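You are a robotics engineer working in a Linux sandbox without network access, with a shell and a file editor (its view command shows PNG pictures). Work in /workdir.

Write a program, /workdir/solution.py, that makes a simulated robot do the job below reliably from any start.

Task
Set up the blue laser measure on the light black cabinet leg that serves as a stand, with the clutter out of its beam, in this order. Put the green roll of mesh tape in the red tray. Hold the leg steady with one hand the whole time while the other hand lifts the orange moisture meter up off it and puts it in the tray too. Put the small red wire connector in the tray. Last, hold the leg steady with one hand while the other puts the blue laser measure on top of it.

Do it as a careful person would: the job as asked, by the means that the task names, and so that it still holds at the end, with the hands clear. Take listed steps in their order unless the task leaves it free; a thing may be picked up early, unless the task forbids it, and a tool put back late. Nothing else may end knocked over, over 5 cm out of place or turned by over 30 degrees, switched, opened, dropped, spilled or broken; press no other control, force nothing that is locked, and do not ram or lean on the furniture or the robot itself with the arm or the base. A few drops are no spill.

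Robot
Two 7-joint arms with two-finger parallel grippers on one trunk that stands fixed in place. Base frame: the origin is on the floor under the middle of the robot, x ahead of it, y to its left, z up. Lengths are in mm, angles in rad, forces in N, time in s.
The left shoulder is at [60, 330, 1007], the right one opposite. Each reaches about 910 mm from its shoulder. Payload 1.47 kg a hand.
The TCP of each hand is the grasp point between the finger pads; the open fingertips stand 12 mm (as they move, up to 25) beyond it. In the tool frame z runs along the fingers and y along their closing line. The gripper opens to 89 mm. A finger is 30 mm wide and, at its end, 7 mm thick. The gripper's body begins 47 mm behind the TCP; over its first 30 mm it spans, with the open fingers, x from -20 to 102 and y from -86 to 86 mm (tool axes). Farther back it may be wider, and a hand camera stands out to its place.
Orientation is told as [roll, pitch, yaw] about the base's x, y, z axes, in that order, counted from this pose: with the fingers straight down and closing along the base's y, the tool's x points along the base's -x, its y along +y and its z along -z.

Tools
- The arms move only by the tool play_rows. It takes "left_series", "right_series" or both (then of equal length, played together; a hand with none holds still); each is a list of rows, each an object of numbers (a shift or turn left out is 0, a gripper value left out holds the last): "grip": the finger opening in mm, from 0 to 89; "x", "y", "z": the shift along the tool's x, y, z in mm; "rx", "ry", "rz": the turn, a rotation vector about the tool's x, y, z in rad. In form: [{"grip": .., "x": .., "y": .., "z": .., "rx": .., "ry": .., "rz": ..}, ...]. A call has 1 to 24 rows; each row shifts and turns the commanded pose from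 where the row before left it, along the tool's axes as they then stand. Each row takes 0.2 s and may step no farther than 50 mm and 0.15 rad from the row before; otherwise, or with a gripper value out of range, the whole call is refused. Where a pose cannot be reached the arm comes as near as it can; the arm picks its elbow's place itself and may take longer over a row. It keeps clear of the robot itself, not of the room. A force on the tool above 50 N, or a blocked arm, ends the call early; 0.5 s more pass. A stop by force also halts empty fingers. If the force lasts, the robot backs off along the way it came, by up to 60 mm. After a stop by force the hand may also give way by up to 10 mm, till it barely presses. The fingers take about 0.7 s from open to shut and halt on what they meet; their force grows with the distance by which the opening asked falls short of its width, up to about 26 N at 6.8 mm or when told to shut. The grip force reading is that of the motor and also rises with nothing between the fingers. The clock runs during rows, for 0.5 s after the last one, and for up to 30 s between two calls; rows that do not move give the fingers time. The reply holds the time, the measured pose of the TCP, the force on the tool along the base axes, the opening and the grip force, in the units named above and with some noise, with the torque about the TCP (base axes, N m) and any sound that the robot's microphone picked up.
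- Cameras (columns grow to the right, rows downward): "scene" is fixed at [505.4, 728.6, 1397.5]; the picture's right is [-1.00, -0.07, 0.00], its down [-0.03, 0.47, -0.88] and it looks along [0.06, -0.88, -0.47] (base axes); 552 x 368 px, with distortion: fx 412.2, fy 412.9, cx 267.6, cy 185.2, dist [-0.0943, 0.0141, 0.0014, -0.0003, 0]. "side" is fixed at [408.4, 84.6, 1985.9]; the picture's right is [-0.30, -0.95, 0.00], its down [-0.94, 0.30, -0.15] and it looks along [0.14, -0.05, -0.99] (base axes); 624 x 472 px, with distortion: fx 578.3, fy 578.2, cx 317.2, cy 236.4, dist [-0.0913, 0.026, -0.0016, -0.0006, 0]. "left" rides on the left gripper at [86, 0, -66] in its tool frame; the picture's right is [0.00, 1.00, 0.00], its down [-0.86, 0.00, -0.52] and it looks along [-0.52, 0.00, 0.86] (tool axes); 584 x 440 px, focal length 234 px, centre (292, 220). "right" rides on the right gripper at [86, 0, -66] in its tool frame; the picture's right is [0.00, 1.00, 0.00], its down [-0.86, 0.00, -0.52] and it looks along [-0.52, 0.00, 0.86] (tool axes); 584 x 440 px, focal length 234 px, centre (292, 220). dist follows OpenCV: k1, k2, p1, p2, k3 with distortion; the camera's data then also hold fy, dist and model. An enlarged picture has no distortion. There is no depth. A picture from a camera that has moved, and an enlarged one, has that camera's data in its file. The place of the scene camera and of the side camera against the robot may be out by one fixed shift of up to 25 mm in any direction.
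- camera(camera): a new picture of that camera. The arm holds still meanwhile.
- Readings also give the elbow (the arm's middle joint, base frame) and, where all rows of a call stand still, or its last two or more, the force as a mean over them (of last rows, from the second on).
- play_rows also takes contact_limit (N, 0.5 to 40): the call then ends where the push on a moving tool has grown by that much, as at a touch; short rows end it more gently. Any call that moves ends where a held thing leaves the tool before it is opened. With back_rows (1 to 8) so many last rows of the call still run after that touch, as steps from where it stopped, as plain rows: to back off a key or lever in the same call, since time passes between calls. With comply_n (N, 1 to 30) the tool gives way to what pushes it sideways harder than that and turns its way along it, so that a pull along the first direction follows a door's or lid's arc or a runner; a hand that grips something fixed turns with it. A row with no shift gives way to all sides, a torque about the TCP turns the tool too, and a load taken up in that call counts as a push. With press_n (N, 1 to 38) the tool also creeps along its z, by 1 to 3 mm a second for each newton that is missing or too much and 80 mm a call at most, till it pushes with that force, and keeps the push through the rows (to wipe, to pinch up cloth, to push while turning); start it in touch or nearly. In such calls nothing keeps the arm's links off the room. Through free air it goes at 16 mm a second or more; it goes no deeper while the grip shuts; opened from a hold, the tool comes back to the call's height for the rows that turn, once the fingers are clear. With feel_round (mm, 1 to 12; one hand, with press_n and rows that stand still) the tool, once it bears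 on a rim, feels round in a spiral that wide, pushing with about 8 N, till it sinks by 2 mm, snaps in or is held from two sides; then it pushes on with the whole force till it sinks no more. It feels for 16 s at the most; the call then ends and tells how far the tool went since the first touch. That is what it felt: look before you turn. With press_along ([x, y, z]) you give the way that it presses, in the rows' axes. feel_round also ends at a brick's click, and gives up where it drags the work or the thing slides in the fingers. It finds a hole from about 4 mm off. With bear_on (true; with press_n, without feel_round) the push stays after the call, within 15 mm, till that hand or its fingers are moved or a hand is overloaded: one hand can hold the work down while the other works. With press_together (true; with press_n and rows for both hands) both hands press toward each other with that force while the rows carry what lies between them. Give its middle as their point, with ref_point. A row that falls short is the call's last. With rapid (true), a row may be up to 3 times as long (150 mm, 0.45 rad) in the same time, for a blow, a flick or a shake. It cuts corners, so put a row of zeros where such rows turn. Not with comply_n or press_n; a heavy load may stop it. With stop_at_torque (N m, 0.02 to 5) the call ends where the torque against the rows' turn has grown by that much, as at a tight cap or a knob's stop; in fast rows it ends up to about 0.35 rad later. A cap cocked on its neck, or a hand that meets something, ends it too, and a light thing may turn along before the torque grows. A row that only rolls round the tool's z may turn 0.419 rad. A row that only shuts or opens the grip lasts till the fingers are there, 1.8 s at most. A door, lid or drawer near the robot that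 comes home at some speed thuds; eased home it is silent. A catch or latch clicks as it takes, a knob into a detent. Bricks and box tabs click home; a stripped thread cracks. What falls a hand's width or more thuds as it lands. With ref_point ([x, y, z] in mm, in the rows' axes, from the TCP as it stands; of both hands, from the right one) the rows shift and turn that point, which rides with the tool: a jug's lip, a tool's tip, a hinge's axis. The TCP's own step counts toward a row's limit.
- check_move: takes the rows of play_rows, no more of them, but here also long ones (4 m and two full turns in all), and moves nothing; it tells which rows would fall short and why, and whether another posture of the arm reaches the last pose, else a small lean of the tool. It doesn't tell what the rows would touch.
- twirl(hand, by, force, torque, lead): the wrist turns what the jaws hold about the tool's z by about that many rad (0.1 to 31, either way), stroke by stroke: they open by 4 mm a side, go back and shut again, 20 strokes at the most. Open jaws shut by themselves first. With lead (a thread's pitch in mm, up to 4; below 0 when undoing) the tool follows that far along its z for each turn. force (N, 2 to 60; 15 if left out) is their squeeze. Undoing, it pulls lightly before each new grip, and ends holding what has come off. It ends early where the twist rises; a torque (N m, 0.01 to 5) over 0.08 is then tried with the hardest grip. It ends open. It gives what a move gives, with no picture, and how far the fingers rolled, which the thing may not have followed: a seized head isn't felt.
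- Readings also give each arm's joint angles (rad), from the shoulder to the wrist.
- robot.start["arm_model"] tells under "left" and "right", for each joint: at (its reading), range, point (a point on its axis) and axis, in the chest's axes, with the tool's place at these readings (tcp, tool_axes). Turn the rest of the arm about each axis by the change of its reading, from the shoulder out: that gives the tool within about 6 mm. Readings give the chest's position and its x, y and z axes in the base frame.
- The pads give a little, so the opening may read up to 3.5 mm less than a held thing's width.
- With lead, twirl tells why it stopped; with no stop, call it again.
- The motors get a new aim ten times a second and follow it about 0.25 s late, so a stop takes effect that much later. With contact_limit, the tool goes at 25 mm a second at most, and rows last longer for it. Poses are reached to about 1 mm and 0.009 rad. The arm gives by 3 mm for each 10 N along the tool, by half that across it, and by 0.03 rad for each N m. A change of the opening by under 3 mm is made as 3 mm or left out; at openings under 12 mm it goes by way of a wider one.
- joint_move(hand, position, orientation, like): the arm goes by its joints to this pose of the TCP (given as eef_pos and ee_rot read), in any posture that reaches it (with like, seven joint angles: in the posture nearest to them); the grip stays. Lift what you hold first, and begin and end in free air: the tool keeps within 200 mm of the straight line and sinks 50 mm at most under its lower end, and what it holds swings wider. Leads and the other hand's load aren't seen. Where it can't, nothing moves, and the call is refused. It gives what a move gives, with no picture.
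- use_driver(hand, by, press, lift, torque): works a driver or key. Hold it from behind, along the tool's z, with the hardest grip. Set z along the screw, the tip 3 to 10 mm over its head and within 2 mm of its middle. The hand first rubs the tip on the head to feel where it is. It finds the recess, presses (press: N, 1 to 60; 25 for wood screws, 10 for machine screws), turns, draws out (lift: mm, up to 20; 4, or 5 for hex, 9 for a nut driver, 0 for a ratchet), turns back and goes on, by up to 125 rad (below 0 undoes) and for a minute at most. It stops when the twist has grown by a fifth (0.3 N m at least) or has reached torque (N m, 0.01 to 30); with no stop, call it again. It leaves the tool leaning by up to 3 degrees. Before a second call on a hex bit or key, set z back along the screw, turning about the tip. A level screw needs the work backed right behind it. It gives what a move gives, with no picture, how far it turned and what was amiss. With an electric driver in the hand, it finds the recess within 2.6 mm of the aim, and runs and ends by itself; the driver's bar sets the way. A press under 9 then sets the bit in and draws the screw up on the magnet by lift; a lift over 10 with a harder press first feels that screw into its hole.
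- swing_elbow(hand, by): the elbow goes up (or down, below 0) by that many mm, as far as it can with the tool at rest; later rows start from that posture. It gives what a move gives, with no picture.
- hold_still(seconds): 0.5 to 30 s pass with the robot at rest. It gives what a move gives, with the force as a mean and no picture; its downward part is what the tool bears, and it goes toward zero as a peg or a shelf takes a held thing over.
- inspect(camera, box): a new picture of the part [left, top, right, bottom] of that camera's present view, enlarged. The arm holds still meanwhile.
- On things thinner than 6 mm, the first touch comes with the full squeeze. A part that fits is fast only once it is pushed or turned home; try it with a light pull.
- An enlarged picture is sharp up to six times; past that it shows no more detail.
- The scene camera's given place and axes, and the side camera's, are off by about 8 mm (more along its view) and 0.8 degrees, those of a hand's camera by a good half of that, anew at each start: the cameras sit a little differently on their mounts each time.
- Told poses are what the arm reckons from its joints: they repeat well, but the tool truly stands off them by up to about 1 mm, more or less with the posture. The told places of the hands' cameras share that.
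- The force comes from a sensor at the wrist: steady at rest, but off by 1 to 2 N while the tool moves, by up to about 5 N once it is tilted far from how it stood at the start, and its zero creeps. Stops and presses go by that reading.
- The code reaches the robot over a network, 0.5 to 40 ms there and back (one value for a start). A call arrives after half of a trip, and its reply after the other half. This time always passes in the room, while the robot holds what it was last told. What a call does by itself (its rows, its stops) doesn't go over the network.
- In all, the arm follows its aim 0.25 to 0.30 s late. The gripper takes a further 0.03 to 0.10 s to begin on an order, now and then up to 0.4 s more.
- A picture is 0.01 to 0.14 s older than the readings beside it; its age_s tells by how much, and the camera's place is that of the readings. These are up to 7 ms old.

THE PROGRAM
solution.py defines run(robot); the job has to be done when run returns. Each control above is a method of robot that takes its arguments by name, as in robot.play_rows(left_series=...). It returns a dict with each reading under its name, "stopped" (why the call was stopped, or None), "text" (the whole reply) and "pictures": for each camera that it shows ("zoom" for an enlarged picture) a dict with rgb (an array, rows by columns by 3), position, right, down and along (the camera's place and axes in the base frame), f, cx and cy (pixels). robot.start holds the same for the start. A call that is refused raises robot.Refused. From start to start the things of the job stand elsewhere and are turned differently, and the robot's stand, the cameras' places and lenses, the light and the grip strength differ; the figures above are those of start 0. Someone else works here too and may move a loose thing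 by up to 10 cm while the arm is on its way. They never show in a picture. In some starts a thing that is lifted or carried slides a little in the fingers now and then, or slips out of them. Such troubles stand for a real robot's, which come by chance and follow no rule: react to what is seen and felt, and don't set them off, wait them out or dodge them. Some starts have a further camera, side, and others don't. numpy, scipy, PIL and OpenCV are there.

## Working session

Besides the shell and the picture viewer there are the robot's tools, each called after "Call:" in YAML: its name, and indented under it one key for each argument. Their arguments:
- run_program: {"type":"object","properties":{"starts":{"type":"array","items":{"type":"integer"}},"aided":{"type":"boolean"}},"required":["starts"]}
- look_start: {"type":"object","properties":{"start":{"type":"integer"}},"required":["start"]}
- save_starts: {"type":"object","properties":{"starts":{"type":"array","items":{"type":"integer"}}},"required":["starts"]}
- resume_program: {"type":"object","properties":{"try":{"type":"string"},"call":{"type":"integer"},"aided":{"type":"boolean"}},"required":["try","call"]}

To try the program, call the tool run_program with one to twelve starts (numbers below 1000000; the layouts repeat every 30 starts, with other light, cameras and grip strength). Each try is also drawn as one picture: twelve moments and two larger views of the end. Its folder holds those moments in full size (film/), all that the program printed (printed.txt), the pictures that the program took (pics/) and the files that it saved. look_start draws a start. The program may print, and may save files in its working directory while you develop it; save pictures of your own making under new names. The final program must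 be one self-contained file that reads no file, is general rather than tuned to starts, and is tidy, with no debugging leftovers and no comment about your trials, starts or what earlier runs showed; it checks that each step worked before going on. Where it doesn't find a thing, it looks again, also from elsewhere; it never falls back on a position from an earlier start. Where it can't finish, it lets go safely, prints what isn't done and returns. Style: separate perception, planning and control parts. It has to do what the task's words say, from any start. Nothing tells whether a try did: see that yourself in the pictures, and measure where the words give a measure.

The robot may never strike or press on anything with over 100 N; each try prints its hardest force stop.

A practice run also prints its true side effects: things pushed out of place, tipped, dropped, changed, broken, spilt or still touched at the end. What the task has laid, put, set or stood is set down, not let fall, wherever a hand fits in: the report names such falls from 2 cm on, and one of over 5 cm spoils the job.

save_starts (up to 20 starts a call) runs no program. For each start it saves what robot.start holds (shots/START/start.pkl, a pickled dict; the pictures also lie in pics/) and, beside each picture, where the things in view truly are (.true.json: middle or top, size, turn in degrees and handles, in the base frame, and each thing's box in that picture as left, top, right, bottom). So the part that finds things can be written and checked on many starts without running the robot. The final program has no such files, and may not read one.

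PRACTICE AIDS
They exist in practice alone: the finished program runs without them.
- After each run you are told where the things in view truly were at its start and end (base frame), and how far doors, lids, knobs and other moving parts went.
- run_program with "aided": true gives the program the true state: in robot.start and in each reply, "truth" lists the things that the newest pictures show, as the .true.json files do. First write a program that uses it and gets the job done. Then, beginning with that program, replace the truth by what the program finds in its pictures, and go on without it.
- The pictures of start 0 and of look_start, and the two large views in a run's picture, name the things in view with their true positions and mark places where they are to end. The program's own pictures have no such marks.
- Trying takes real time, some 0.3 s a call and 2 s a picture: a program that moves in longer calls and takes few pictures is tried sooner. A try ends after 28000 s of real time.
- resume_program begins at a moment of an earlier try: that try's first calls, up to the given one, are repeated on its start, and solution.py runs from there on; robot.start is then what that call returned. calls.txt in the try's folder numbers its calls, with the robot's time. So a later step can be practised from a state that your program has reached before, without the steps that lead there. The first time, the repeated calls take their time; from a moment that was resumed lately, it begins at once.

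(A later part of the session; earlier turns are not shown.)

```bash
cd /workdir; cat src/b_perception.py
```

```text
# ======================================================================================
# Perception
# ======================================================================================

# Ranges of hue (degrees), saturation and value.
COLOURS = {
    "green": ((85, 0.16, 0.12), (175, 1, 1)),
    "red": ((-15, 0.48, 0.15), (13, 1, 1)),
    "orange": ((14, 0.58, 0.25), (30, 1, 1)),
    "blue": ((188, 0.17, 0.12), (240, 1, 1)),
    "wood": ((16, 0.12, 0.2), (50, 0.7, 1)),
}


class Shot:
    """One picture, without distortion, and the place that its camera is told to have.

    mounts holds a correction for each camera. gap is the opening of the camera's own hand,
    bodies are balls round the arms in its view, things the known poses of the things and
    bench that of the bench.
    """

    def __init__(self, camera, picture, mounts, gap=None, bodies=(), things=(), bench=None):
        self.camera, self.mounts, self.gap, self.bench = camera, mounts, gap, bench
        self.bodies, self.things = np.reshape(bodies, (-1, 4)), dict(things)
        self.lens = np.array([[picture["f"], 0, picture["cx"]],
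                              [0, picture.get("fy", picture["f"]), picture["cy"]], [0, 0, 1]])
        rgb = np.ascontiguousarray(picture["rgb"])
        if picture.get("dist") is not None:
            rgb = cv2.undistort(rgb, self.lens, np.array(picture["dist"], float))
        self.rgb = cv2.GaussianBlur(rgb.astype(np.float32) / 255, (0, 0), 0.6)
        self.shades = np.sqrt(self.rgb)
        self.hsv = cv2.cvtColor(self.rgb, cv2.COLOR_RGB2HSV)
        self.hsv[..., 0] = (self.hsv[..., 0] + 60) % 360 - 60
        self.size = np.array(rgb.shape[1::-1])
        axes = np.column_stack([picture["right"], picture["down"], picture["along"]])
        self.told = pose_of(picture["position"], Rotation.from_matrix(axes).as_matrix())
        self.masks = {}

    @property
    def pose(self):
        return self.told @ nudge(self.mounts[self.camera])

    @property
    def tool(self):
        return self.told @ invert(HAND_CAMERA)

    def mask(self, colour):
        if colour not in self.masks:
            saturation, value = self.hsv[..., 1], self.hsv[..., 2]
            if colour == "grey":
                found = (saturation < 0.22) | (value < 0.16)
            elif colour == "light green":
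                green = self.mask("green") > 0
                found = green & (value > 0.68 * np.percentile(np.r_[value[green], 0], 80))
            elif colour == "black":
                found = ((saturation < 0.3) & (value < 0.5)) | (value < 0.16)
            else:
                low, high = (np.array(end, np.float32) for end in COLOURS[colour])
                found = cv2.inRange(self.hsv, low, high) > 0
            self.masks[colour] = found.astype(np.float32)
        return self.masks[colour]

    def project(self, points):
        """Pixels and depths of points."""
        local = carry(invert(self.pose), points)
        depth = local[..., 2]
        return (local @ self.lens.T)[..., :2] / np.maximum(depth, 1e-3)[..., None], depth

    def on_level(self, pixels, height):
        """Where the rays through these pixels meet a level plane."""
        pose = self.pose
        rays = np.c_[pixels, np.ones(len(pixels))] @ invert(self.lens).T @ pose[:3, :3].T
        return pose[:3, 3] + rays * (height - pose[2, 3]) / np.minimum(rays[:, 2:], -1e-3)

    def shows(self, pixels, border=2):
        return np.all((pixels >= border) & (pixels < self.size - 1 - border), axis=-1)

    def silhouette(self, parts, pose, grow=0):
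        image = np.zeros(self.size[::-1], np.uint8)
        for part in parts:
            pixels, depth = self.project(carry(pose, part))
            if (depth > 8).sum() > 2:
                hull = cv2.convexHull(np.round(pixels[depth > 8] * 8).astype(np.int32))
                cv2.fillConvexPoly(image, hull, 1, shift=3)
        if grow:
            change = cv2.dilate if grow > 0 else cv2.erode
            image = change(image, np.ones((2 * abs(grow) + 1,) * 2, np.uint8))
        return image

    def behind_robot(self):
        """The pixels that the robot's own fingers or arms take up."""
        if "robot" not in self.masks:
            image = np.zeros(self.size[::-1], np.uint8)
            if self.camera in HANDS:
                shape = fingers(self.gap)
                image = self.silhouette(shape.parts + shape.covers, self.tool, grow=6)
            pixels, depths = self.project(self.bodies[:, :3])
            for pixel, depth, radius in zip(pixels, depths, self.bodies[:, 3]):
                if depth > radius:
                    size = self.lens[0, 0] * radius / depth
                    cv2.circle(image, tuple(int(value) for value in pixel), int(size), 1, -1)
            self.masks["robot"] = image.astype(np.float32)
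        return self.masks["robot"]

    def behind_things(self, points, itself):
        """Which points are hidden by the other things or by the dust sheet."""
        rays = self.pose[:3, 3] - points
        spans = length(rays)[:, None]
        walk = points[:, None] + (rays / spans)[:, None] * np.minimum(
            np.arange(6, 240, 7), spans)[..., None]
        hidden = np.zeros(len(points), bool)
        if self.bench is not None and self.camera not in HANDS:
            far = points[:, None] + rays[:, None] * np.linspace(0, 1, 60)[:, None]
            hidden = from_box(carry(invert(self.bench), far), *FIXTURES["dust sheet"]).min(axis=1) < 30
        for thing, pose in self.things.items():
            near = length(walk - pose[:3, 3]) < thing.radius
            if thing is not itself and near.any():
                near[near] = thing.distance(carry(invert(pose), walk[near])) < 0
                hidden |= near.any(axis=1)
        return hidden


def sample(image, pixels):
    """The image between its pixels, at an array of (column, row)."""
    grid = pixels.reshape(-1, pixels.shape[-2], 2).astype(np.float32)
    values = cv2.remap(image, grid, None, cv2.INTER_LINEAR, borderMode=cv2.BORDER_REPLICATE)
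    return values.reshape(pixels.shape[:-1] + image.shape[2:])


def trace(shot, part, pose):
    """Points of a convex part on its outline in a picture, with the outward normals there."""
    pixels, depth = shot.project(carry(pose, part))
    if depth.min() < 15:
        return np.zeros((0, 3)), np.zeros((0, 2))
    start = cv2.convexHull(pixels.astype(np.float32), returnPoints=False)[:, 0]
    end = np.roll(start, -1)
    sides = pixels[end] - pixels[start]
    spans = np.maximum(length(sides), 1e-6)
    marks = np.r_[0, np.cumsum(spans)]
    at = np.linspace(0, marks[-1], int(np.clip(marks[-1] / 3, 24, 200)), endpoint=False)
    side = np.searchsorted(marks, at, "right") - 1
    share = ((at - marks[side]) / spans[side])[:, None]
    return (part[start[side]] * (1 - share) + part[end[side]] * share,
            sides[side, ::-1] * [1, -1] / spans[side, None])


def outline(shot, shape, pose):
    """Where a shape's colour ends in a picture.

    Gives points of the shape, the normals out of the colour, and which points are the mark's.
    """
    steepness = 0.0
    if shape.mark is not None:
        steepness = unit(carry(invert(pose), shot.pose[None, :3, 3])[0] - shape.mark.mean(axis=0))[2]
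    parts = [shape.face] if shape.face is not None and steepness > 0.55 else shape.parts
    points, normals = map(np.vstack, zip(*[trace(shot, part, pose) for part in parts]))
    if len(points) and len(shape.parts + shape.covers) > 1:
        beside = shot.project(carry(pose, points))[0] + 2 * normals
        body = shot.silhouette(shape.parts + shape.covers, pose).astype(np.float32)
        free = sample(body, beside) < 0.5
        points, normals = points[free], normals[free]
    if shape.plain is not None:
        points, normals = points[shape.plain(points)], normals[shape.plain(points)]
    count = len(points)
    if steepness > 0.3:
        inner, inward = trace(shot, shape.mark, pose)
        points, normals = np.vstack([points, inner]), np.vstack([normals, -inward])
    return points, normals, np.arange(len(points)) >= count


def find_edges(shot, colour, pixels, normals, reach):
    """How far along each normal an edge lies, to a fraction of a pixel; nan if there is none.

    From afar, only the end of the colour counts as one. Close by, any sharp change does too,
    because glare and reflections wash a colour out.
    """
    steps = np.arange(-reach - 5, reach + 5.1, 0.5)
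    lines = pixels[:, None] + steps[:, None] * normals[:, None]
    total = np.cumsum(sample(shot.mask(colour), lines), axis=1)
    fall = (2 * total[:, 6:-6] - total[:, :-12] - total[:, 12:]) / 6
    shades = sample(shot.shades, lines)
    contrast = length(shades[:, 2:] - shades[:, :-2])
    background = np.median(contrast, axis=1, keepdims=True)
    sharp = np.clip((contrast[:, 5:-5] - 1.5 * background) / 0.035, 0, 1)
    if reach > 5:
        evidence = fall * (0.4 + 0.6 * cv2.dilate(sharp, np.ones((1, 5), np.uint8)))
    else:
        evidence = sharp * (0.6 + 0.4 * fall)
    best = np.argmax(evidence - 0.3 * np.abs(steps[6:-6]) / reach, axis=1)
    rows = np.arange(len(pixels))
    window = best[:, None] + 6 + np.arange(-3, 4)
    strength = contrast[rows[:, None], window - 1]
    weights = (strength / (strength.max(axis=1, keepdims=True) + 1e-6)) ** 4 + 1e-9
    offsets = np.sum(weights * steps[window], axis=1) / weights.sum(axis=1)
    return np.where(evidence[rows, best] > 0.45, offsets, np.nan)


class Sighting:
    """A shape's pose, as it is being fitted to its outline in some pictures.

    play tells how far the pose may move along and about the given axes.
    """

    def __init__(self, shape, pose, shots, play, axes=np.eye(3)):
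        self.shape, self.pose, self.shots = shape, pose, shots
        self.play, self.axes = np.array(play, float), axes
        self.moved = np.zeros(6)
        self.support = self.in_view = 0.0

    def move(self, step):
        self.moved += step
        self.pose = pose_of(self.pose[:3, 3] + self.axes @ step[:3],
                            (turn(*(self.axes @ step[3:])) @ self.pose)[:3, :3])

    def measure(self, shot, reach):
        """Edge offsets, their normals and slopes by pose and by mount, and the share in view."""
        points, normals, marked = outline(shot, self.shape, self.pose)
        points = carry(self.pose, points)
        pixels, _ = shot.project(points)
        seen = shot.shows(pixels)
        if seen.any() and self.shape.colour != "grey":
            seen &= sample(shot.behind_robot(), pixels) < 0.5
            seen[seen] = ~shot.behind_things(points[seen], self.shape)
        if not seen.any():
            return np.zeros(0), np.zeros((0, 2)), np.zeros((0, 6)), np.zeros((0, 6)), 0.0
        points, normals, pixels = points[seen], normals[seen], pixels[seen]
        camera = shot.pose
        local = carry(invert(camera), points)
        stride = np.clip(0.8 * shot.lens[0, 0] / local[:, 2].mean(), 1, 2)
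        offsets = find_edges(shot, self.shape.colour, pixels, stride * normals, reach)
        if self.shape is TAPE and marked[seen].any():
            rim = marked[seen]
            offsets[rim] = find_edges(shot, "light green", pixels[rim], stride * normals[rim], reach)
        scaled = normals * shot.lens.diagonal()[:2] / stride
        slope = np.c_[scaled, -np.sum(scaled * local[:, :2], axis=1) / local[:, 2]] / local[:, 2:]
        pull = slope @ camera[:3, :3].T
        by_pose = np.c_[pull @ self.axes, np.cross(points - self.pose[:3, 3], pull) @ self.axes]
        return offsets, normals, by_pose, -np.c_[slope, np.cross(local, slope)], seen.mean()


def agreement(fits, normals):
    """The share of an outline that lies on edges, with weight on the direction where it's least."""
    angles = np.arange(6) * np.pi / 6
    weights = (normals @ [np.cos(angles), np.sin(angles)]) ** 2
    overall = fits.sum() / max(len(fits), 1)
    return (overall + 2 * np.min((fits @ weights + 3 * overall) / (weights.sum(axis=0) + 3))) / 3


def adjust(sightings, reaches=(12, 12, 8, 5, 3, 3), cameras=()):
    """Move the sightings, and the mounts of the named cameras, till outlines lie on edges."""
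    mounts = sightings[0].shots[0].mounts
    play = np.concatenate([s.play for s in sightings] + [mount_play(c) for c in cameras])
    for reach in reaches:
        moved = np.concatenate([s.moved for s in sightings] + [mounts[c] for c in cameras])
        normal, rhs = np.diag(play ** -2.0), -moved * play ** -2.0
        for index, sighting in enumerate(sightings):
            fits, shares = [], []
            for shot in sighting.shots:
                offsets, normals, by_pose, by_mount, share = sighting.measure(shot, reach)
                fits.append((agreement(np.abs(offsets) < 1.6, normals), len(offsets)))
                shares.append(share)
                good = np.isfinite(offsets)
                slopes = np.zeros((good.sum(), len(play)))
                slopes[:, 6 * index:6 * index + 6] = by_pose[good]
                if shot.camera in cameras:
                    column = 6 * (len(sightings) + cameras.index(shot.camera))
                    slopes[:, column:column + 6] = by_mount[good]
                weights = 0.3 / (1 + (offsets[good] / (0.3 * reach)) ** 2) ** 2
                normal += slopes.T @ (slopes * weights[:, None])
                rhs += slopes.T @ (weights * offsets[good])
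            fits, counts = np.array(fits).T
            sighting.support = fits @ counts / max(counts.sum(), 1)
            sighting.in_view = max(shares)
        steps = np.linalg.solve(normal, rhs).reshape(-1, 6)
        for sighting, step in zip(sightings, steps):
            sighting.move(step)
        for camera, step in zip(cameras, steps[len(sightings):]):
            mounts[camera] = mounts[camera] + step


def mount_play(camera):
    return np.repeat((4.0, 0.008) if camera in HANDS else (18.0, 0.015), 3)


LOOSE = 1e3
FIXED = 1e-4


def leans(thing, pose):
    return resting_attitude(thing, pose)[2, :3] @ pose[2, :3] < 0.997 and thing is not CONNECTOR


def resting(thing, pose, shots, play=LOOSE):
    """A sighting of a thing that lies still: it may slide, and turn about the upright."""
    spin = min(1.0, play / thing.radius)
    if leans(thing, pose):
        return Sighting(thing, pose, shots, np.repeat((play, spin), 3))
    spins = not (thing.round and abs(pose[2, 2]) > 0.9)
    return Sighting(thing, pose, shots, (play, play, FIXED, FIXED, FIXED, spin if spins else FIXED))


def refit(thing, pose, shots):
    """A sighting of a thing near the pose where it is expected."""
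    sighting = resting(thing, pose, shots, play=3.0)
    adjust([sighting], (6, 4, 3) if thing is CONNECTOR else (9, 5, 3, 3))
    return sighting


def doubt(sighting):
    """By about how many mm a sighting may be off, from its distance, slant and share in view."""
    rays = np.array([(shot.pose - sighting.pose)[:3, 3] for shot in sighting.shots])
    slants = np.maximum(rays[:, 2] / length(rays), 0.2)
    return np.min((0.5 + length(rays) / 400) / slants) / np.sqrt(max(sighting.in_view, 0.1))


def patches(shot, thing, height, hidden):
    """Convex patches of a thing's colour that are about as large as it would be at a height."""
    mask = (shot.mask(thing.colour) > 0) & (shot.behind_robot() == 0) & (hidden == 0)
    count, labels, stats, middles = cv2.connectedComponentsWithStats(mask.astype(np.uint8))
    for label in sorted(range(1, count), key=lambda k: -stats[k, cv2.CC_STAT_AREA])[:40]:
        area = stats[label, cv2.CC_STAT_AREA]
        place = shot.on_level(middles[label][None], height)[0]
        if area < 6 or not (100 < place[0] < 1150 and abs(place[1]) < 900):
            continue
        whole = shot.silhouette(thing.parts, shift(*place)).sum()
        if 0.15 * whole < area < 2.2 * whole:
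            hull = cv2.convexHull(cv2.findNonZero((labels == label).astype(np.uint8)))
            yield place, cv2.fillConvexPoly(np.zeros(mask.shape, np.float32), hull, 1.0)


def guesses(shot, thing, level, attitude, hidden):
    """For each patch of its colour, the pose in which a thing lies best within the patch."""
    height = thing.standing(0, 0, level, 0, attitude)[2, 3]
    offsets = corners(*[np.linspace(-0.4, 0.4, 7) * thing.radius] * 2, (0,))
    spins = not (thing.round and abs(attitude[2, 2]) > 0.9)
    turns = [turn(z=yaw) @ attitude for yaw in np.arange(0, np.pi if spins else 0.1, np.pi / 12)]
    for place, patch in patches(shot, thing, height, hidden):
        poses = np.array([shift(*(place + offset)) @ spin for offset in offsets for spin in turns])
        pixels, _ = shot.project(carry(poses, thing.skin * 0.92))
        unseen = ~shot.shows(pixels) | (sample(shot.behind_robot(), pixels) > 0.5)
        inside = np.where(unseen, 0.7, sample(cv2.blur(patch, (5, 5)), pixels)).mean(axis=1)
        best = poses[np.argmax(inside)]
        yield best
        if not thing.round and thing is not TRAY or attitude[2, 0] ** 2 > 0.5:
            yield pose_of(best[:3, 3], (turn(z=np.pi) @ best)[:3, :3])


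def merit(sighting):
    return sighting.support * min(1.0, sighting.in_view / 0.7)


def favour(sighting):
    """The merit of a sighting, and a bonus if the thing stands as it usually does."""
    return merit(sighting) + 0.25 * (sighting.pose[2, 2] > 0.997)


def taken_up(shot, known):
    """The pixels of known things; what lies on the tape still shows against it."""
    hidden = np.zeros(shot.size[::-1], np.uint8)
    for thing, pose in known.items():
        hidden |= shot.silhouette(thing.parts, pose, grow=2) * (thing is not TAPE)
    if TAPE in known:
        hole = shot.silhouette([TAPE.mark], known[TAPE], grow=2)
        hidden &= 1 - (shot.silhouette([TAPE.face], known[TAPE], grow=-2) & (1 - hole))
    return hidden


def leaning(sighting):
    """Sightings of a thing that leans on something, grown from one of it lying flat."""
    shots, pose = sighting.shots, sighting.pose
    ray = (shots[0].pose - pose)[:3, 3]
    for tilt, rise in itertools.product([(0, 0), (0.4, 0), (-0.4, 0), (0, 0.4), (0, -0.4)], (10, 35)):
        start = pose_of(pose[:3, 3] + ray * rise / ray[2], (pose @ turn(*tilt))[:3, :3])
        found = Sighting(sighting.shape, start, shots, np.repeat((30, 0.4), 3))
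        adjust([found], (24, 16, 12, 8, 5, 3, 3))
        if -6 < sighting.shape.foot(found.pose) - BENCH_TOP < 75:
            yield found


def find(thing, shots, rests, known=None, allowed=lambda pose: True, may_lean=False):
    """The best sighting of a thing in these pictures, or None.

    rests lists the (level, attitude) pairs to try; known holds the poses of things that
    could be taken for it.
    """
    found = []
    for shot in shots:
        hidden = taken_up(shot, known or {})
        for level, attitude in rests:
            for pose in filter(allowed, guesses(shot, thing, level, attitude, hidden)):
                sighting = resting(thing, pose, [shot])
                adjust([sighting], (5, 3, 3) if thing is CONNECTOR else (16, 12, 8, 5, 3))
                sighting.shots = shots
                adjust([sighting], (5, 3, 3))
                found.append(sighting)
    found.sort(key=favour, reverse=True)
    if may_lean and found and merit(found[0]) < 0.7:
        rival = max((one for flat in found[:4] for one in leaning(flat)), key=merit, default=None)
        if rival is not None and merit(rival) > max(merit(found[0]) + 0.15, 0.55):
            return rival
    return next((sighting for sighting in found if merit(sighting) > 0.42), None)


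def find_in_hand(thing, shot, held):
    """Where a held thing lies in the tool frame, starting from where it was; None if not seen."""
    tool = shot.tool
    play = (20, 4, 20, 0.2, 0.3, 0.1) if thing is TAPE else (20, 1.0, 20, 0.03, 0.3, 0.03)
    slides = [np.eye(4)] + [shift(x, 0, z) @ turn(y=pitch) for x, z, pitch in itertools.product(
        (0, -14, 14), (0, 12), (0, -0.3, 0.3))][1:]
    found = []
    for slide in slides:
        found.append(Sighting(thing, tool @ slide @ held, [shot], play, tool[:3, :3]))
        adjust(found[-1:], (24, 16, 12, 8, 5, 3, 3))
        if found[-1].support > 0.62:
            break
    best = max(found, key=lambda sighting: sighting.support)
    note('in hand', thing.name, best.support, best.in_view, len(found), (invert(held) @ invert(tool) @ best.pose)[:3, 3], np.degrees(Rotation.from_matrix((invert(tool) @ best.pose @ invert(held))[:3, :3]).as_rotvec()), 's%d' % shot.number, off_truth(shot, thing, best.pose))  #DEV
    return invert(tool) @ best.pose if best.support > 0.4 and best.in_view > 0.15 else None


def align_cameras(shots, known):
    """Correct the cameras' mounts on the things and the fingers; returns the things' poses."""
    cameras = tuple(sorted({shot.camera for shot in shots}))
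    things = [resting(thing, pose, shots) for thing, pose in known]
    hands = [Sighting(fingers(shot.gap), shot.tool, [shot], [FIXED] * 6)
             for shot in shots if shot.camera in HANDS]
    plays = [sighting.play for sighting in things]
    for sighting in things:
        sighting.play = np.full(6, FIXED)
    adjust(things + hands, (24, 20, 16, 12), cameras)
    for sighting, play in zip(things, plays):
        sighting.play = play
    adjust(things + hands, (12, 8, 8, 5, 3, 3), cameras)
    return things


def bench_map(shots, known, cells, looks):
    """The mean of looks(shot, pixels) over the pictures for bench cells; nan where unseen."""
    total = weights = 0.0
    for shot in shots:
        pixels, depth = shot.project(cells)
        hidden = shot.behind_robot() + sum(shot.silhouette(t.parts, p, grow=3) for t, p in known)
        seen = shot.shows(pixels) & (depth > 50) & (sample(hidden, pixels) < 0.5)
        weight = (seen * (shot.lens[0, 0] / np.maximum(depth, 200)) ** 2)[..., None]
        total, weights = total + weight * looks(shot, pixels), weights + weight
    return (total / np.where(weights > 0, weights, np.nan)).astype(np.float32)


def brightness_and_warmth(shot, pixels):
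    red, _, blue = np.moveaxis(np.log(sample(shot.rgb, pixels) + 0.04), -1, 0)
    return np.stack([red, red - blue], axis=-1)


def find_bench(shots, known):
    """The pose of the bench's free front corner: x out past its end, y toward the wall.

    The front edge is a dark band beside the wooden top. The bench goes on as far as that
    band does, or as far as things stand on it.
    """
    if not known:
        return None
    x, y, _ = np.mean([pose[:3, 3] for _, pose in known], axis=0)
    cell, half = 4.0, 150
    marks = np.arange(-half, half + 1) * cell
    grid = np.stack(np.meshgrid(marks, marks, [0.0]), axis=-1)[:, :, 0]
    top = bench_map(shots, known, grid + [x, y, BENCH_TOP], brightness_and_warmth)
    best = (-np.inf, None)
    for yaw in np.radians(np.arange(-165, -60, 1.0)):
        turned = sample(top, carry(turn(z=yaw), grid[:half])[..., :2] / cell + half)
        step = turned[4:] - turned[:-4]
        edge = np.minimum(np.clip(step[..., 0] / 0.6, 0, 1), np.clip(step[..., 1] / 0.2, 0, 1))
        runs = np.cumsum(np.nan_to_num(edge - 0.3) * (marks > -350), axis=1)
        runs = cv2.blur(runs, (1, 3))
        row, column = np.unravel_index(np.argmax(runs), runs.shape)
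        if runs[row, column] > best[0]:
            corner = shift(marks[column], marks[row + 2] - 18)
            best = runs[row, column], shift(x, y, BENCH_TOP) @ turn(z=yaw) @ corner
    if best[0] < 15:
        return None
    farthest = max(carry(invert(best[1]) @ pose, thing.skin)[:, 0].max() for thing, pose in known)
    return best[1] @ shift(max(0.0, farthest))


def find_clutter(shots, known, bench):
    """The places of the bench that unknown things cover, as a search tree; None if it is bare."""
    grid = np.stack(np.meshgrid(np.arange(-900, -40, 4.0), np.arange(24, 560, 4.0), [0.0]), axis=-1)
    cells = carry(bench, grid[:, :, 0])

    def covered(shot, pixels):
        other_colour = (shot.mask("wood") == 0) & (shot.hsv[..., 2] < 0.8)
        return sample(other_colour.astype(np.float32), pixels)[..., None]

    found = np.nan_to_num(bench_map(shots, known, cells, covered)[..., 0]) > 0.55
    for thing, pose in known:
        found &= thing.distance(carry(invert(pose), cells + 5 * UP)) > 20
    _, labels, stats, _ = cv2.connectedComponentsWithStats(found.astype(np.uint8))
    found &= stats[labels, cv2.CC_STAT_AREA] > 45
    return cKDTree(cells[found][:, :2]) if found.any() else None
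```

```bash
cd /workdir; cat src/a_geometry.py
```

```text
"""Clear a bench into the tray and set the laser measure on the cabinet leg.

The file has five parts: geometry, perception, planning, control and the task.
Lengths are in mm and angles in rad; a pose is a 4 x 4 matrix in the base frame.
"""
import contextlib
import copy
import functools
import itertools
from collections import Counter
from types import SimpleNamespace

import cv2
import numpy as np
from scipy.sparse.csgraph import dijkstra
from scipy.spatial import cKDTree
from scipy.spatial.distance import cdist
from scipy.spatial.transform import Rotation

# ======================================================================================
# Geometry: poses, and the shapes of the hand and of the things
# ======================================================================================

HANDS = ("left", "right")
UP = np.array([0.0, 0.0, 1.0])
UPRIGHT = np.eye(4)
BENCH_TOP = 890.0


def other(hand):
    return HANDS[hand == "left"]


def pose_of(position=(0, 0, 0), rotation=None):
    pose = np.eye(4)
    pose[:3, 3] = position
    if rotation is not None:
        pose[:3, :3] = rotation
    return pose


def turn(x=0.0, y=0.0, z=0.0):
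    """The pose that turns by this rotation vector."""
    return pose_of(rotation=cv2.Rodrigues(np.array([x, y, z], float))[0])


def shift(x=0.0, y=0.0, z=0.0):
    return pose_of((x, y, z))


def nudge(step):
    return shift(*step[:3]) @ turn(*step[3:])


def invert(pose):
    return np.linalg.inv(pose)


def carry(pose, points):
    """Points given in the frame of a pose (or of a stack of poses), in the outer frame."""
    return points @ np.swapaxes(pose[..., :3, :3], -1, -2) + pose[..., None, :3, 3]


def heading(vector):
    return np.arctan2(vector[..., 1], vector[..., 0])


def wrap(angle):
    return (angle + np.pi) % (2 * np.pi) - np.pi


def length(vectors):
    return np.sqrt(np.einsum("...i,...i", vectors, vectors))


def unit(vector):
    return vector / length(vector)


def apart(a, b):
    """Distance and angle between two poses."""
    cosine = (np.sum(a[..., :3, :3] * b[..., :3, :3], axis=(-1, -2)) - 1) / 2
    return length(a[..., :3, 3] - b[..., :3, 3]), np.arccos(np.clip(cosine, -1, 1))


def blend(a, b, share):
    """The pose that lies this share of the straight way from a to b; a stack for many shares."""
    share = np.asarray(share, float)[..., None]
    spin = cv2.Rodrigues(a[:3, :3].T @ b[:3, :3])[0].ravel()
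    poses = np.tile(a, share.shape[:-1] + (1, 1))
    poses[..., :3, :3] = a[:3, :3] @ Rotation.from_rotvec(share * spin).as_matrix()
    poses[..., :3, 3] += share * (b - a)[:3, 3]
    return poses


def subdivided(poses, step, angle_step):
    """A stack of poses on the straight ways through the given ones, in steps of at most this."""
    steps = [poses[0][None]]
    for a, b in zip(poses, poses[1:]):
        distance, angle = apart(a, b)
        count = int(np.ceil(max(distance / step, angle / angle_step, 1e-6)))
        steps.append(blend(a, b, np.arange(1, count + 1) / count))
    return np.concatenate(steps)


def aimed(position, azimuth, tilt=0.0, roll=0.0):
    """A tool pose: fingers down, camera toward the azimuth, fingers swung that way by tilt."""
    return (shift(*position) @ turn(z=azimuth) @ turn(x=roll) @ turn(y=-tilt)
            @ np.diag([1.0, -1.0, -1.0, 1.0]))


def ring(radius, z, count=32):
    angle = np.arange(count) * 2 * np.pi / count
    return np.c_[radius * np.cos(angle), radius * np.sin(angle), np.full(count, z)]


def drum(radius, low, high):
    return np.vstack([ring(radius, low), ring(radius, high)])


def rounded_rectangle(long, wide, radius, z):
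    quarter = np.radians([0, 30, 60, 90])
    corners = [np.c_[sx * (long / 2 - radius) + radius * np.cos(quarter + k * np.pi / 2),
                     sy * (wide / 2 - radius) + radius * np.sin(quarter + k * np.pi / 2),
                     np.full(4, z)]
               for k, (sx, sy) in enumerate([(1, 1), (-1, 1), (-1, -1), (1, -1)])]
    return np.vstack(corners)


def rounded_box(long, wide, high, radius):
    layers = []
    for angle, side in itertools.product(np.radians([0, 45, 88]), (-1, 1)):
        inset = 2 * radius * (1 - np.cos(angle))
        z = side * (high / 2 - radius + radius * np.sin(angle))
        layers.append(rounded_rectangle(long - inset, wide - inset, radius * np.cos(angle), z))
    return np.vstack(layers)


def corners(xs, ys, zs):
    return np.array(list(itertools.product(xs, ys, zs)), float)


def edges(xs, ys, zs, spacing=12.0):
    """Points along the edges of a box."""
    spans = (xs, ys, zs)
    points = []
    for axis, (low, high) in enumerate(spans):
        marks = np.linspace(low, high, int(np.ceil(abs(high - low) / spacing)) + 1)
        points.append(corners(*spans[:axis], marks, *spans[axis + 1:]))
    return np.unique(np.vstack(points), axis=0)


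def balls(points, radius=0.0):
    """Rows of x, y, z and radius."""
    points = np.asarray(points, float)
    return np.c_[points, np.broadcast_to(radius, len(points))]


def bounds(group):
    """The low and the high corner of the box round a group of balls (or a stack of groups)."""
    *middles, radii = np.ascontiguousarray(np.moveaxis(group, -1, 0))
    return (np.stack([(values - radii).min(axis=-1, initial=1e6) for values in middles], -1),
            np.stack([(values + radii).max(axis=-1, initial=-1e6) for values in middles], -1))


def from_slabs(*beyond):
    """Signed distance from a solid, given how far points lie beyond each of its slabs."""
    outside = np.sqrt(sum(np.square(np.maximum(part, 0)) for part in beyond))
    return outside + np.minimum(functools.reduce(np.maximum, beyond), 0)


def from_span(values, span):
    return np.abs(values - (span[0] + span[1]) / 2) - (span[1] - span[0]) / 2


def from_box(points, *spans):
    return from_slabs(*[from_span(points[..., axis], span) for axis, span in enumerate(spans)])


def from_tube(points, radii, zs):
    radius = np.hypot(points[..., 0], points[..., 1])
    return from_slabs(from_span(radius, radii), from_span(points[..., 2], zs))


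def from_drum(points, radius, zs):
    return from_tube(points, (-radius, radius), zs)


class Shape:
    """What a camera sees: convex parts of one colour, and parts that hide them.

    mark is a flat outline on the top, where the colour ends too: a display or a hole.
    face is the top's own outline, where that shows better from above than the whole does.
    plain picks the points of the parts' outline that have the colour.
    """

    def __init__(self, colour, parts, covers=(), mark=None, face=None, plain=None):
        self.colour, self.parts, self.covers = colour, parts, list(covers)
        self.mark, self.face, self.plain = mark, face, plain


class Thing(Shape):
    """A thing of the job. Its frame lies in its middle, z up, x along its length.

    distance tells how far points are from it, skin holds points along its edges, and bare
    the points of its top where a finger may press.
    """

    def __init__(self, name, size, distance, skin, bare=None, **looks):
        super().__init__(**looks)
        self.bare = bare
        self.name, self.size, self.distance, self.skin = name, np.array(size), distance, skin
        self.round = size[0] == size[1]
        self.radius = length(skin).max()

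    def foot(self, poses):
        """The height of its lowest point in a pose (or in a stack of poses)."""
        return carry(poses, np.vstack(self.parts))[..., 2].min(axis=-1)

    def standing(self, x, y, level, yaw=0.0, attitude=UPRIGHT):
        """Its pose at rest on a level."""
        return shift(x, y, level - self.foot(attitude)) @ turn(z=yaw) @ attitude


def device(name, colour, size, display, fittings):
    """A hand-held device: a rounded box with a display, dark grips, switches and pins."""
    boxes = [tuple((-side / 2, side / 2) for side in size)] + fittings
    return Thing(name, size, lambda p: np.minimum.reduce([from_box(p, *box) for box in boxes]),
                 np.vstack([edges(*box) for box in boxes]),
                 corners((18, 38), (0,), (size[2] / 2,)), colour=colour,
                 parts=[rounded_box(*size, 6.5)],
                 mark=corners(display, (-15.4, 15.4), (size[2] / 2 + 0.3,)),
                 plain=lambda p: (from_span(p[:, 0], (-48, -2)) > 0) | (np.abs(p[:, 1]) < 18))


TRAY_INSIDE = ((-126, 126), (-86, 86), (-26, 300))
TRAY_FLOOR = BENCH_TOP + 4
TAPE_RADII = (34.0, 75.0)
LEG_DRUMS = ((37.5, (-50, -40)), (18.5, (-45, 9)), (14.5, (0, 50)))
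LEG_TOP = BENCH_TOP + 100

TRAY = Thing("red tray", (268, 188, 60),
             lambda p: np.maximum(from_box(p, (-134, 134), (-94, 94), (-30, 30)),
                                  -from_box(p, *TRAY_INSIDE)),
             edges((-130, 130), (-90, 90), (-30, 30), 30), colour="red",
             parts=[np.vstack([rounded_rectangle(268, 188, 15, 30),
                               rounded_rectangle(268, 188, 15, 26),
                               rounded_rectangle(258, 178, 10, -30)])])
TAPE = Thing("mesh tape", (150, 150, 50), lambda p: from_tube(p, TAPE_RADII, (-25, 25)),
             drum(75, -25, 25), ring(54, 25, 12), colour="green",
             parts=[drum(74.6, -25, 25)], mark=ring(34.3, 25), face=ring(74.6, 25))
METER = device("moisture meter", "orange", (130, 55, 28), (-1, 54),
               [((-60, -38), (-8, 8), (14, 29)), ((65, 80), (-11, 11), (-2, 2))])
LASER = device("laser measure", "blue", (125, 55, 30), (-1, 52),
               [((-55, -38), (-8, 8), (15, 30)), ((-25, -7), (-9, 9), (15, 24))])
CONNECTOR = Thing("wire connector", (17, 17, 26), lambda p: from_drum(p, 9.0, (-13, 13)),
                  np.vstack([ring(8.5, -13, 8), ring(5, 13, 8)]), colour="red",
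                  parts=[np.vstack([ring(8, -13, 16), ring(4.3, 13, 16)])])
LEG = Thing("cabinet leg", (75, 75, 100),
            lambda p: np.minimum.reduce([from_drum(p, *part) for part in LEG_DRUMS]),
            np.vstack([ring(radius, z, 12) for radius, zs in LEG_DRUMS for z in zs]),
            colour="black", parts=[np.vstack([drum(37.5, -50, -42), ring(35.5, -40)]),
                                   drum(18.5, -45, 8),
                                   np.vstack([drum(13.7, 0, 47), ring(12.5, 49)])])

# Fixed parts of the workplace, as boxes in the frame of the bench's free front corner.
FIXTURES = {
    "bench": ((-2500, 0), (0, 620), (-900, 0)),
    "bench's edging": ((-2500, 6), (-6, 20), (-60, 0)),
    "side counter": ((-2500, -690), (-700, 0), (-900, 0)),
    "robot's stand": ((-2500, 2500), (-2500, 2500), (-900, -130)),
    "wall": ((-2500, 2500), (615, 900), (-900, 1500)),
    "wall rail": ((-2500, 2500), (584, 620), (52, 180)),
    "tools by the wall": ((30, 2500), (545, 620), (-900, 1500)),
    "wall cabinet": ((-2500, -190), (225, 620), (530, 1500)),
    "dust sheet": ((-2500, 25), (190, 240), (455, 1500)),
    "dust sheet's hem": ((-400, 10), (200, 230), (440, 1500)),
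    "dust sheet's low point": ((-400, -50), (200, 230), (421, 1500)),
}

# How things can rest. A device may lie on a side, or tilted on its keys; the laser also stands.
LYING = [UPRIGHT, turn(x=np.pi / 2), turn(x=-np.pi / 2), turn(y=0.135) @ turn(x=np.pi)]
ON_END = [turn(y=-np.pi / 2), turn(y=np.pi / 2)]
ATTITUDES = {TRAY: [UPRIGHT], LEG: [UPRIGHT], TAPE: [UPRIGHT], METER: LYING,
             LASER: LYING + ON_END, CONNECTOR: [UPRIGHT, ON_END[1]]}


def resting_attitude(thing, pose):
    """Of the ways in which a thing can lie flat, the one nearest to a pose."""
    return max(ATTITUDES[thing], key=lambda attitude: attitude[2, :3] @ pose[2, :3])


OPEN = 89.0
HAND_CAMERA = pose_of((86.3, 0, -66), [[0, -0.856, -0.517], [1, 0, 0], [0, -0.517, 0.856]])


def fingertip(gap):
    """How far the fingertips stand beyond the TCP; they swing forward as the jaws close."""
    return np.sqrt(55.0 ** 2 - (gap / 2 - 9) ** 2) - 30


def fingers(gap):
    """The two fingers as a camera sees them, in the tool frame."""
    tip, parts, covers = fingertip(gap) - 2.5, [], []
    for side in (-1, 1):
        def across(near, far):
            return side * (gap / 2 + near), side * (gap / 2 + far)
        parts += [corners((-15.1, 15.1), across(2, 7.1), (tip - 41, tip)),
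                  corners((-14.5, 14.5), across(-0.1, 3), (tip - 40, tip + 0.5))]
        covers += [corners((-11, 11), across(3, 15), (tip - 45, tip - 8)),
                   corners((-18, 18), across(-1, 22), (tip - 75, tip - 36))]
    return Shape("grey", parts, covers + [corners((0, 22), (-44, 44), (-49, -47))])


def linkage(gap):
    """The knuckle of one finger and the bend of its link, in the tool frame."""
    return (np.array([0, gap / 2 + 9, fingertip(gap) - 48]),
            np.array([0, np.interp(gap, (0, 38, 60, 89), (45, 63, 71, 81)),
                      np.interp(gap, (0, 38, 60, 89), (-45, -53, -61, -74))]))


@functools.lru_cache(maxsize=None)
def hand_balls(gap):
    """Balls that make up the hand in detail, in the tool frame."""
    tip, inner = fingertip(gap), gap / 2
    knuckle, bend = linkage(gap)
    side = np.vstack([
        balls(edges((-15, 15), (inner, inner + 7), (tip - 41, tip), 11)),
        balls(corners((-9, 9), (inner + 13,), tip - np.arange(9, 46, 9))),
        balls(corners((-15, 0, 15), (inner + 17,), (tip - 47,))),
        balls(knuckle + corners((-7, 7), (0,), (0,)), 9),
        balls(np.linspace(knuckle, bend, 5)[1:], 8),
        balls(np.linspace(bend, (0, 45, -90), 3)[1:], 10)])
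    palm = np.vstack([
        balls(corners((-21, 4, 30), np.linspace(-50, 50, 7), (-48,)), 2),
        balls(corners((4,), (-28, 0, 28), (-73,)), 27),
        balls(corners((0,), (-17, 17), (-110,)), 38),
        balls(corners((-57, -33), (-17, 0, 17), (-122, -83)), 2),
        balls([(x, y, z) for x, z in ((76, -79), (98, -67), (110, -89), (88, -101))
               for y in (-16, 0, 16)], 4),
        balls([(93, 0, -84), (68, 0, -104), (45, 0, -119)], 17),
        balls(corners((0,), (0,), (-150, -185, -220, -253)), 46)])
    return np.vstack([side, side * [1, -1, 1, 1], palm])


@functools.lru_cache(maxsize=None)
def hand_bulk(gap):
    """A few large balls that enclose the hand, in the tool frame."""
    knuckle, bend = linkage(gap)
    side = np.vstack([balls(corners((0,), (gap / 2 + 5,), fingertip(gap) - np.array([11, 30])), 19),
                      balls(np.linspace(knuckle, bend, 3), (19, 14, 14)),
                      balls([(4, 24, -78)], 40)])
    return np.vstack([side, side * [1, -1, 1, 1],
                      balls([(-45, 0, -102), (93, 0, -84), (58, 0, -110)], (28, 26, 22)),
                      balls(corners((0,), (0,), (-115, -160, -205, -253)), 48)])


def placed(poses, shape):
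    """Balls given in the frame of a pose (or of a stack of poses), in the outer frame."""
    middles = carry(poses, shape[:, :3])
    return np.concatenate([middles, np.broadcast_to(shape[:, 3:], middles.shape[:-1] + (1,))], -1)
```

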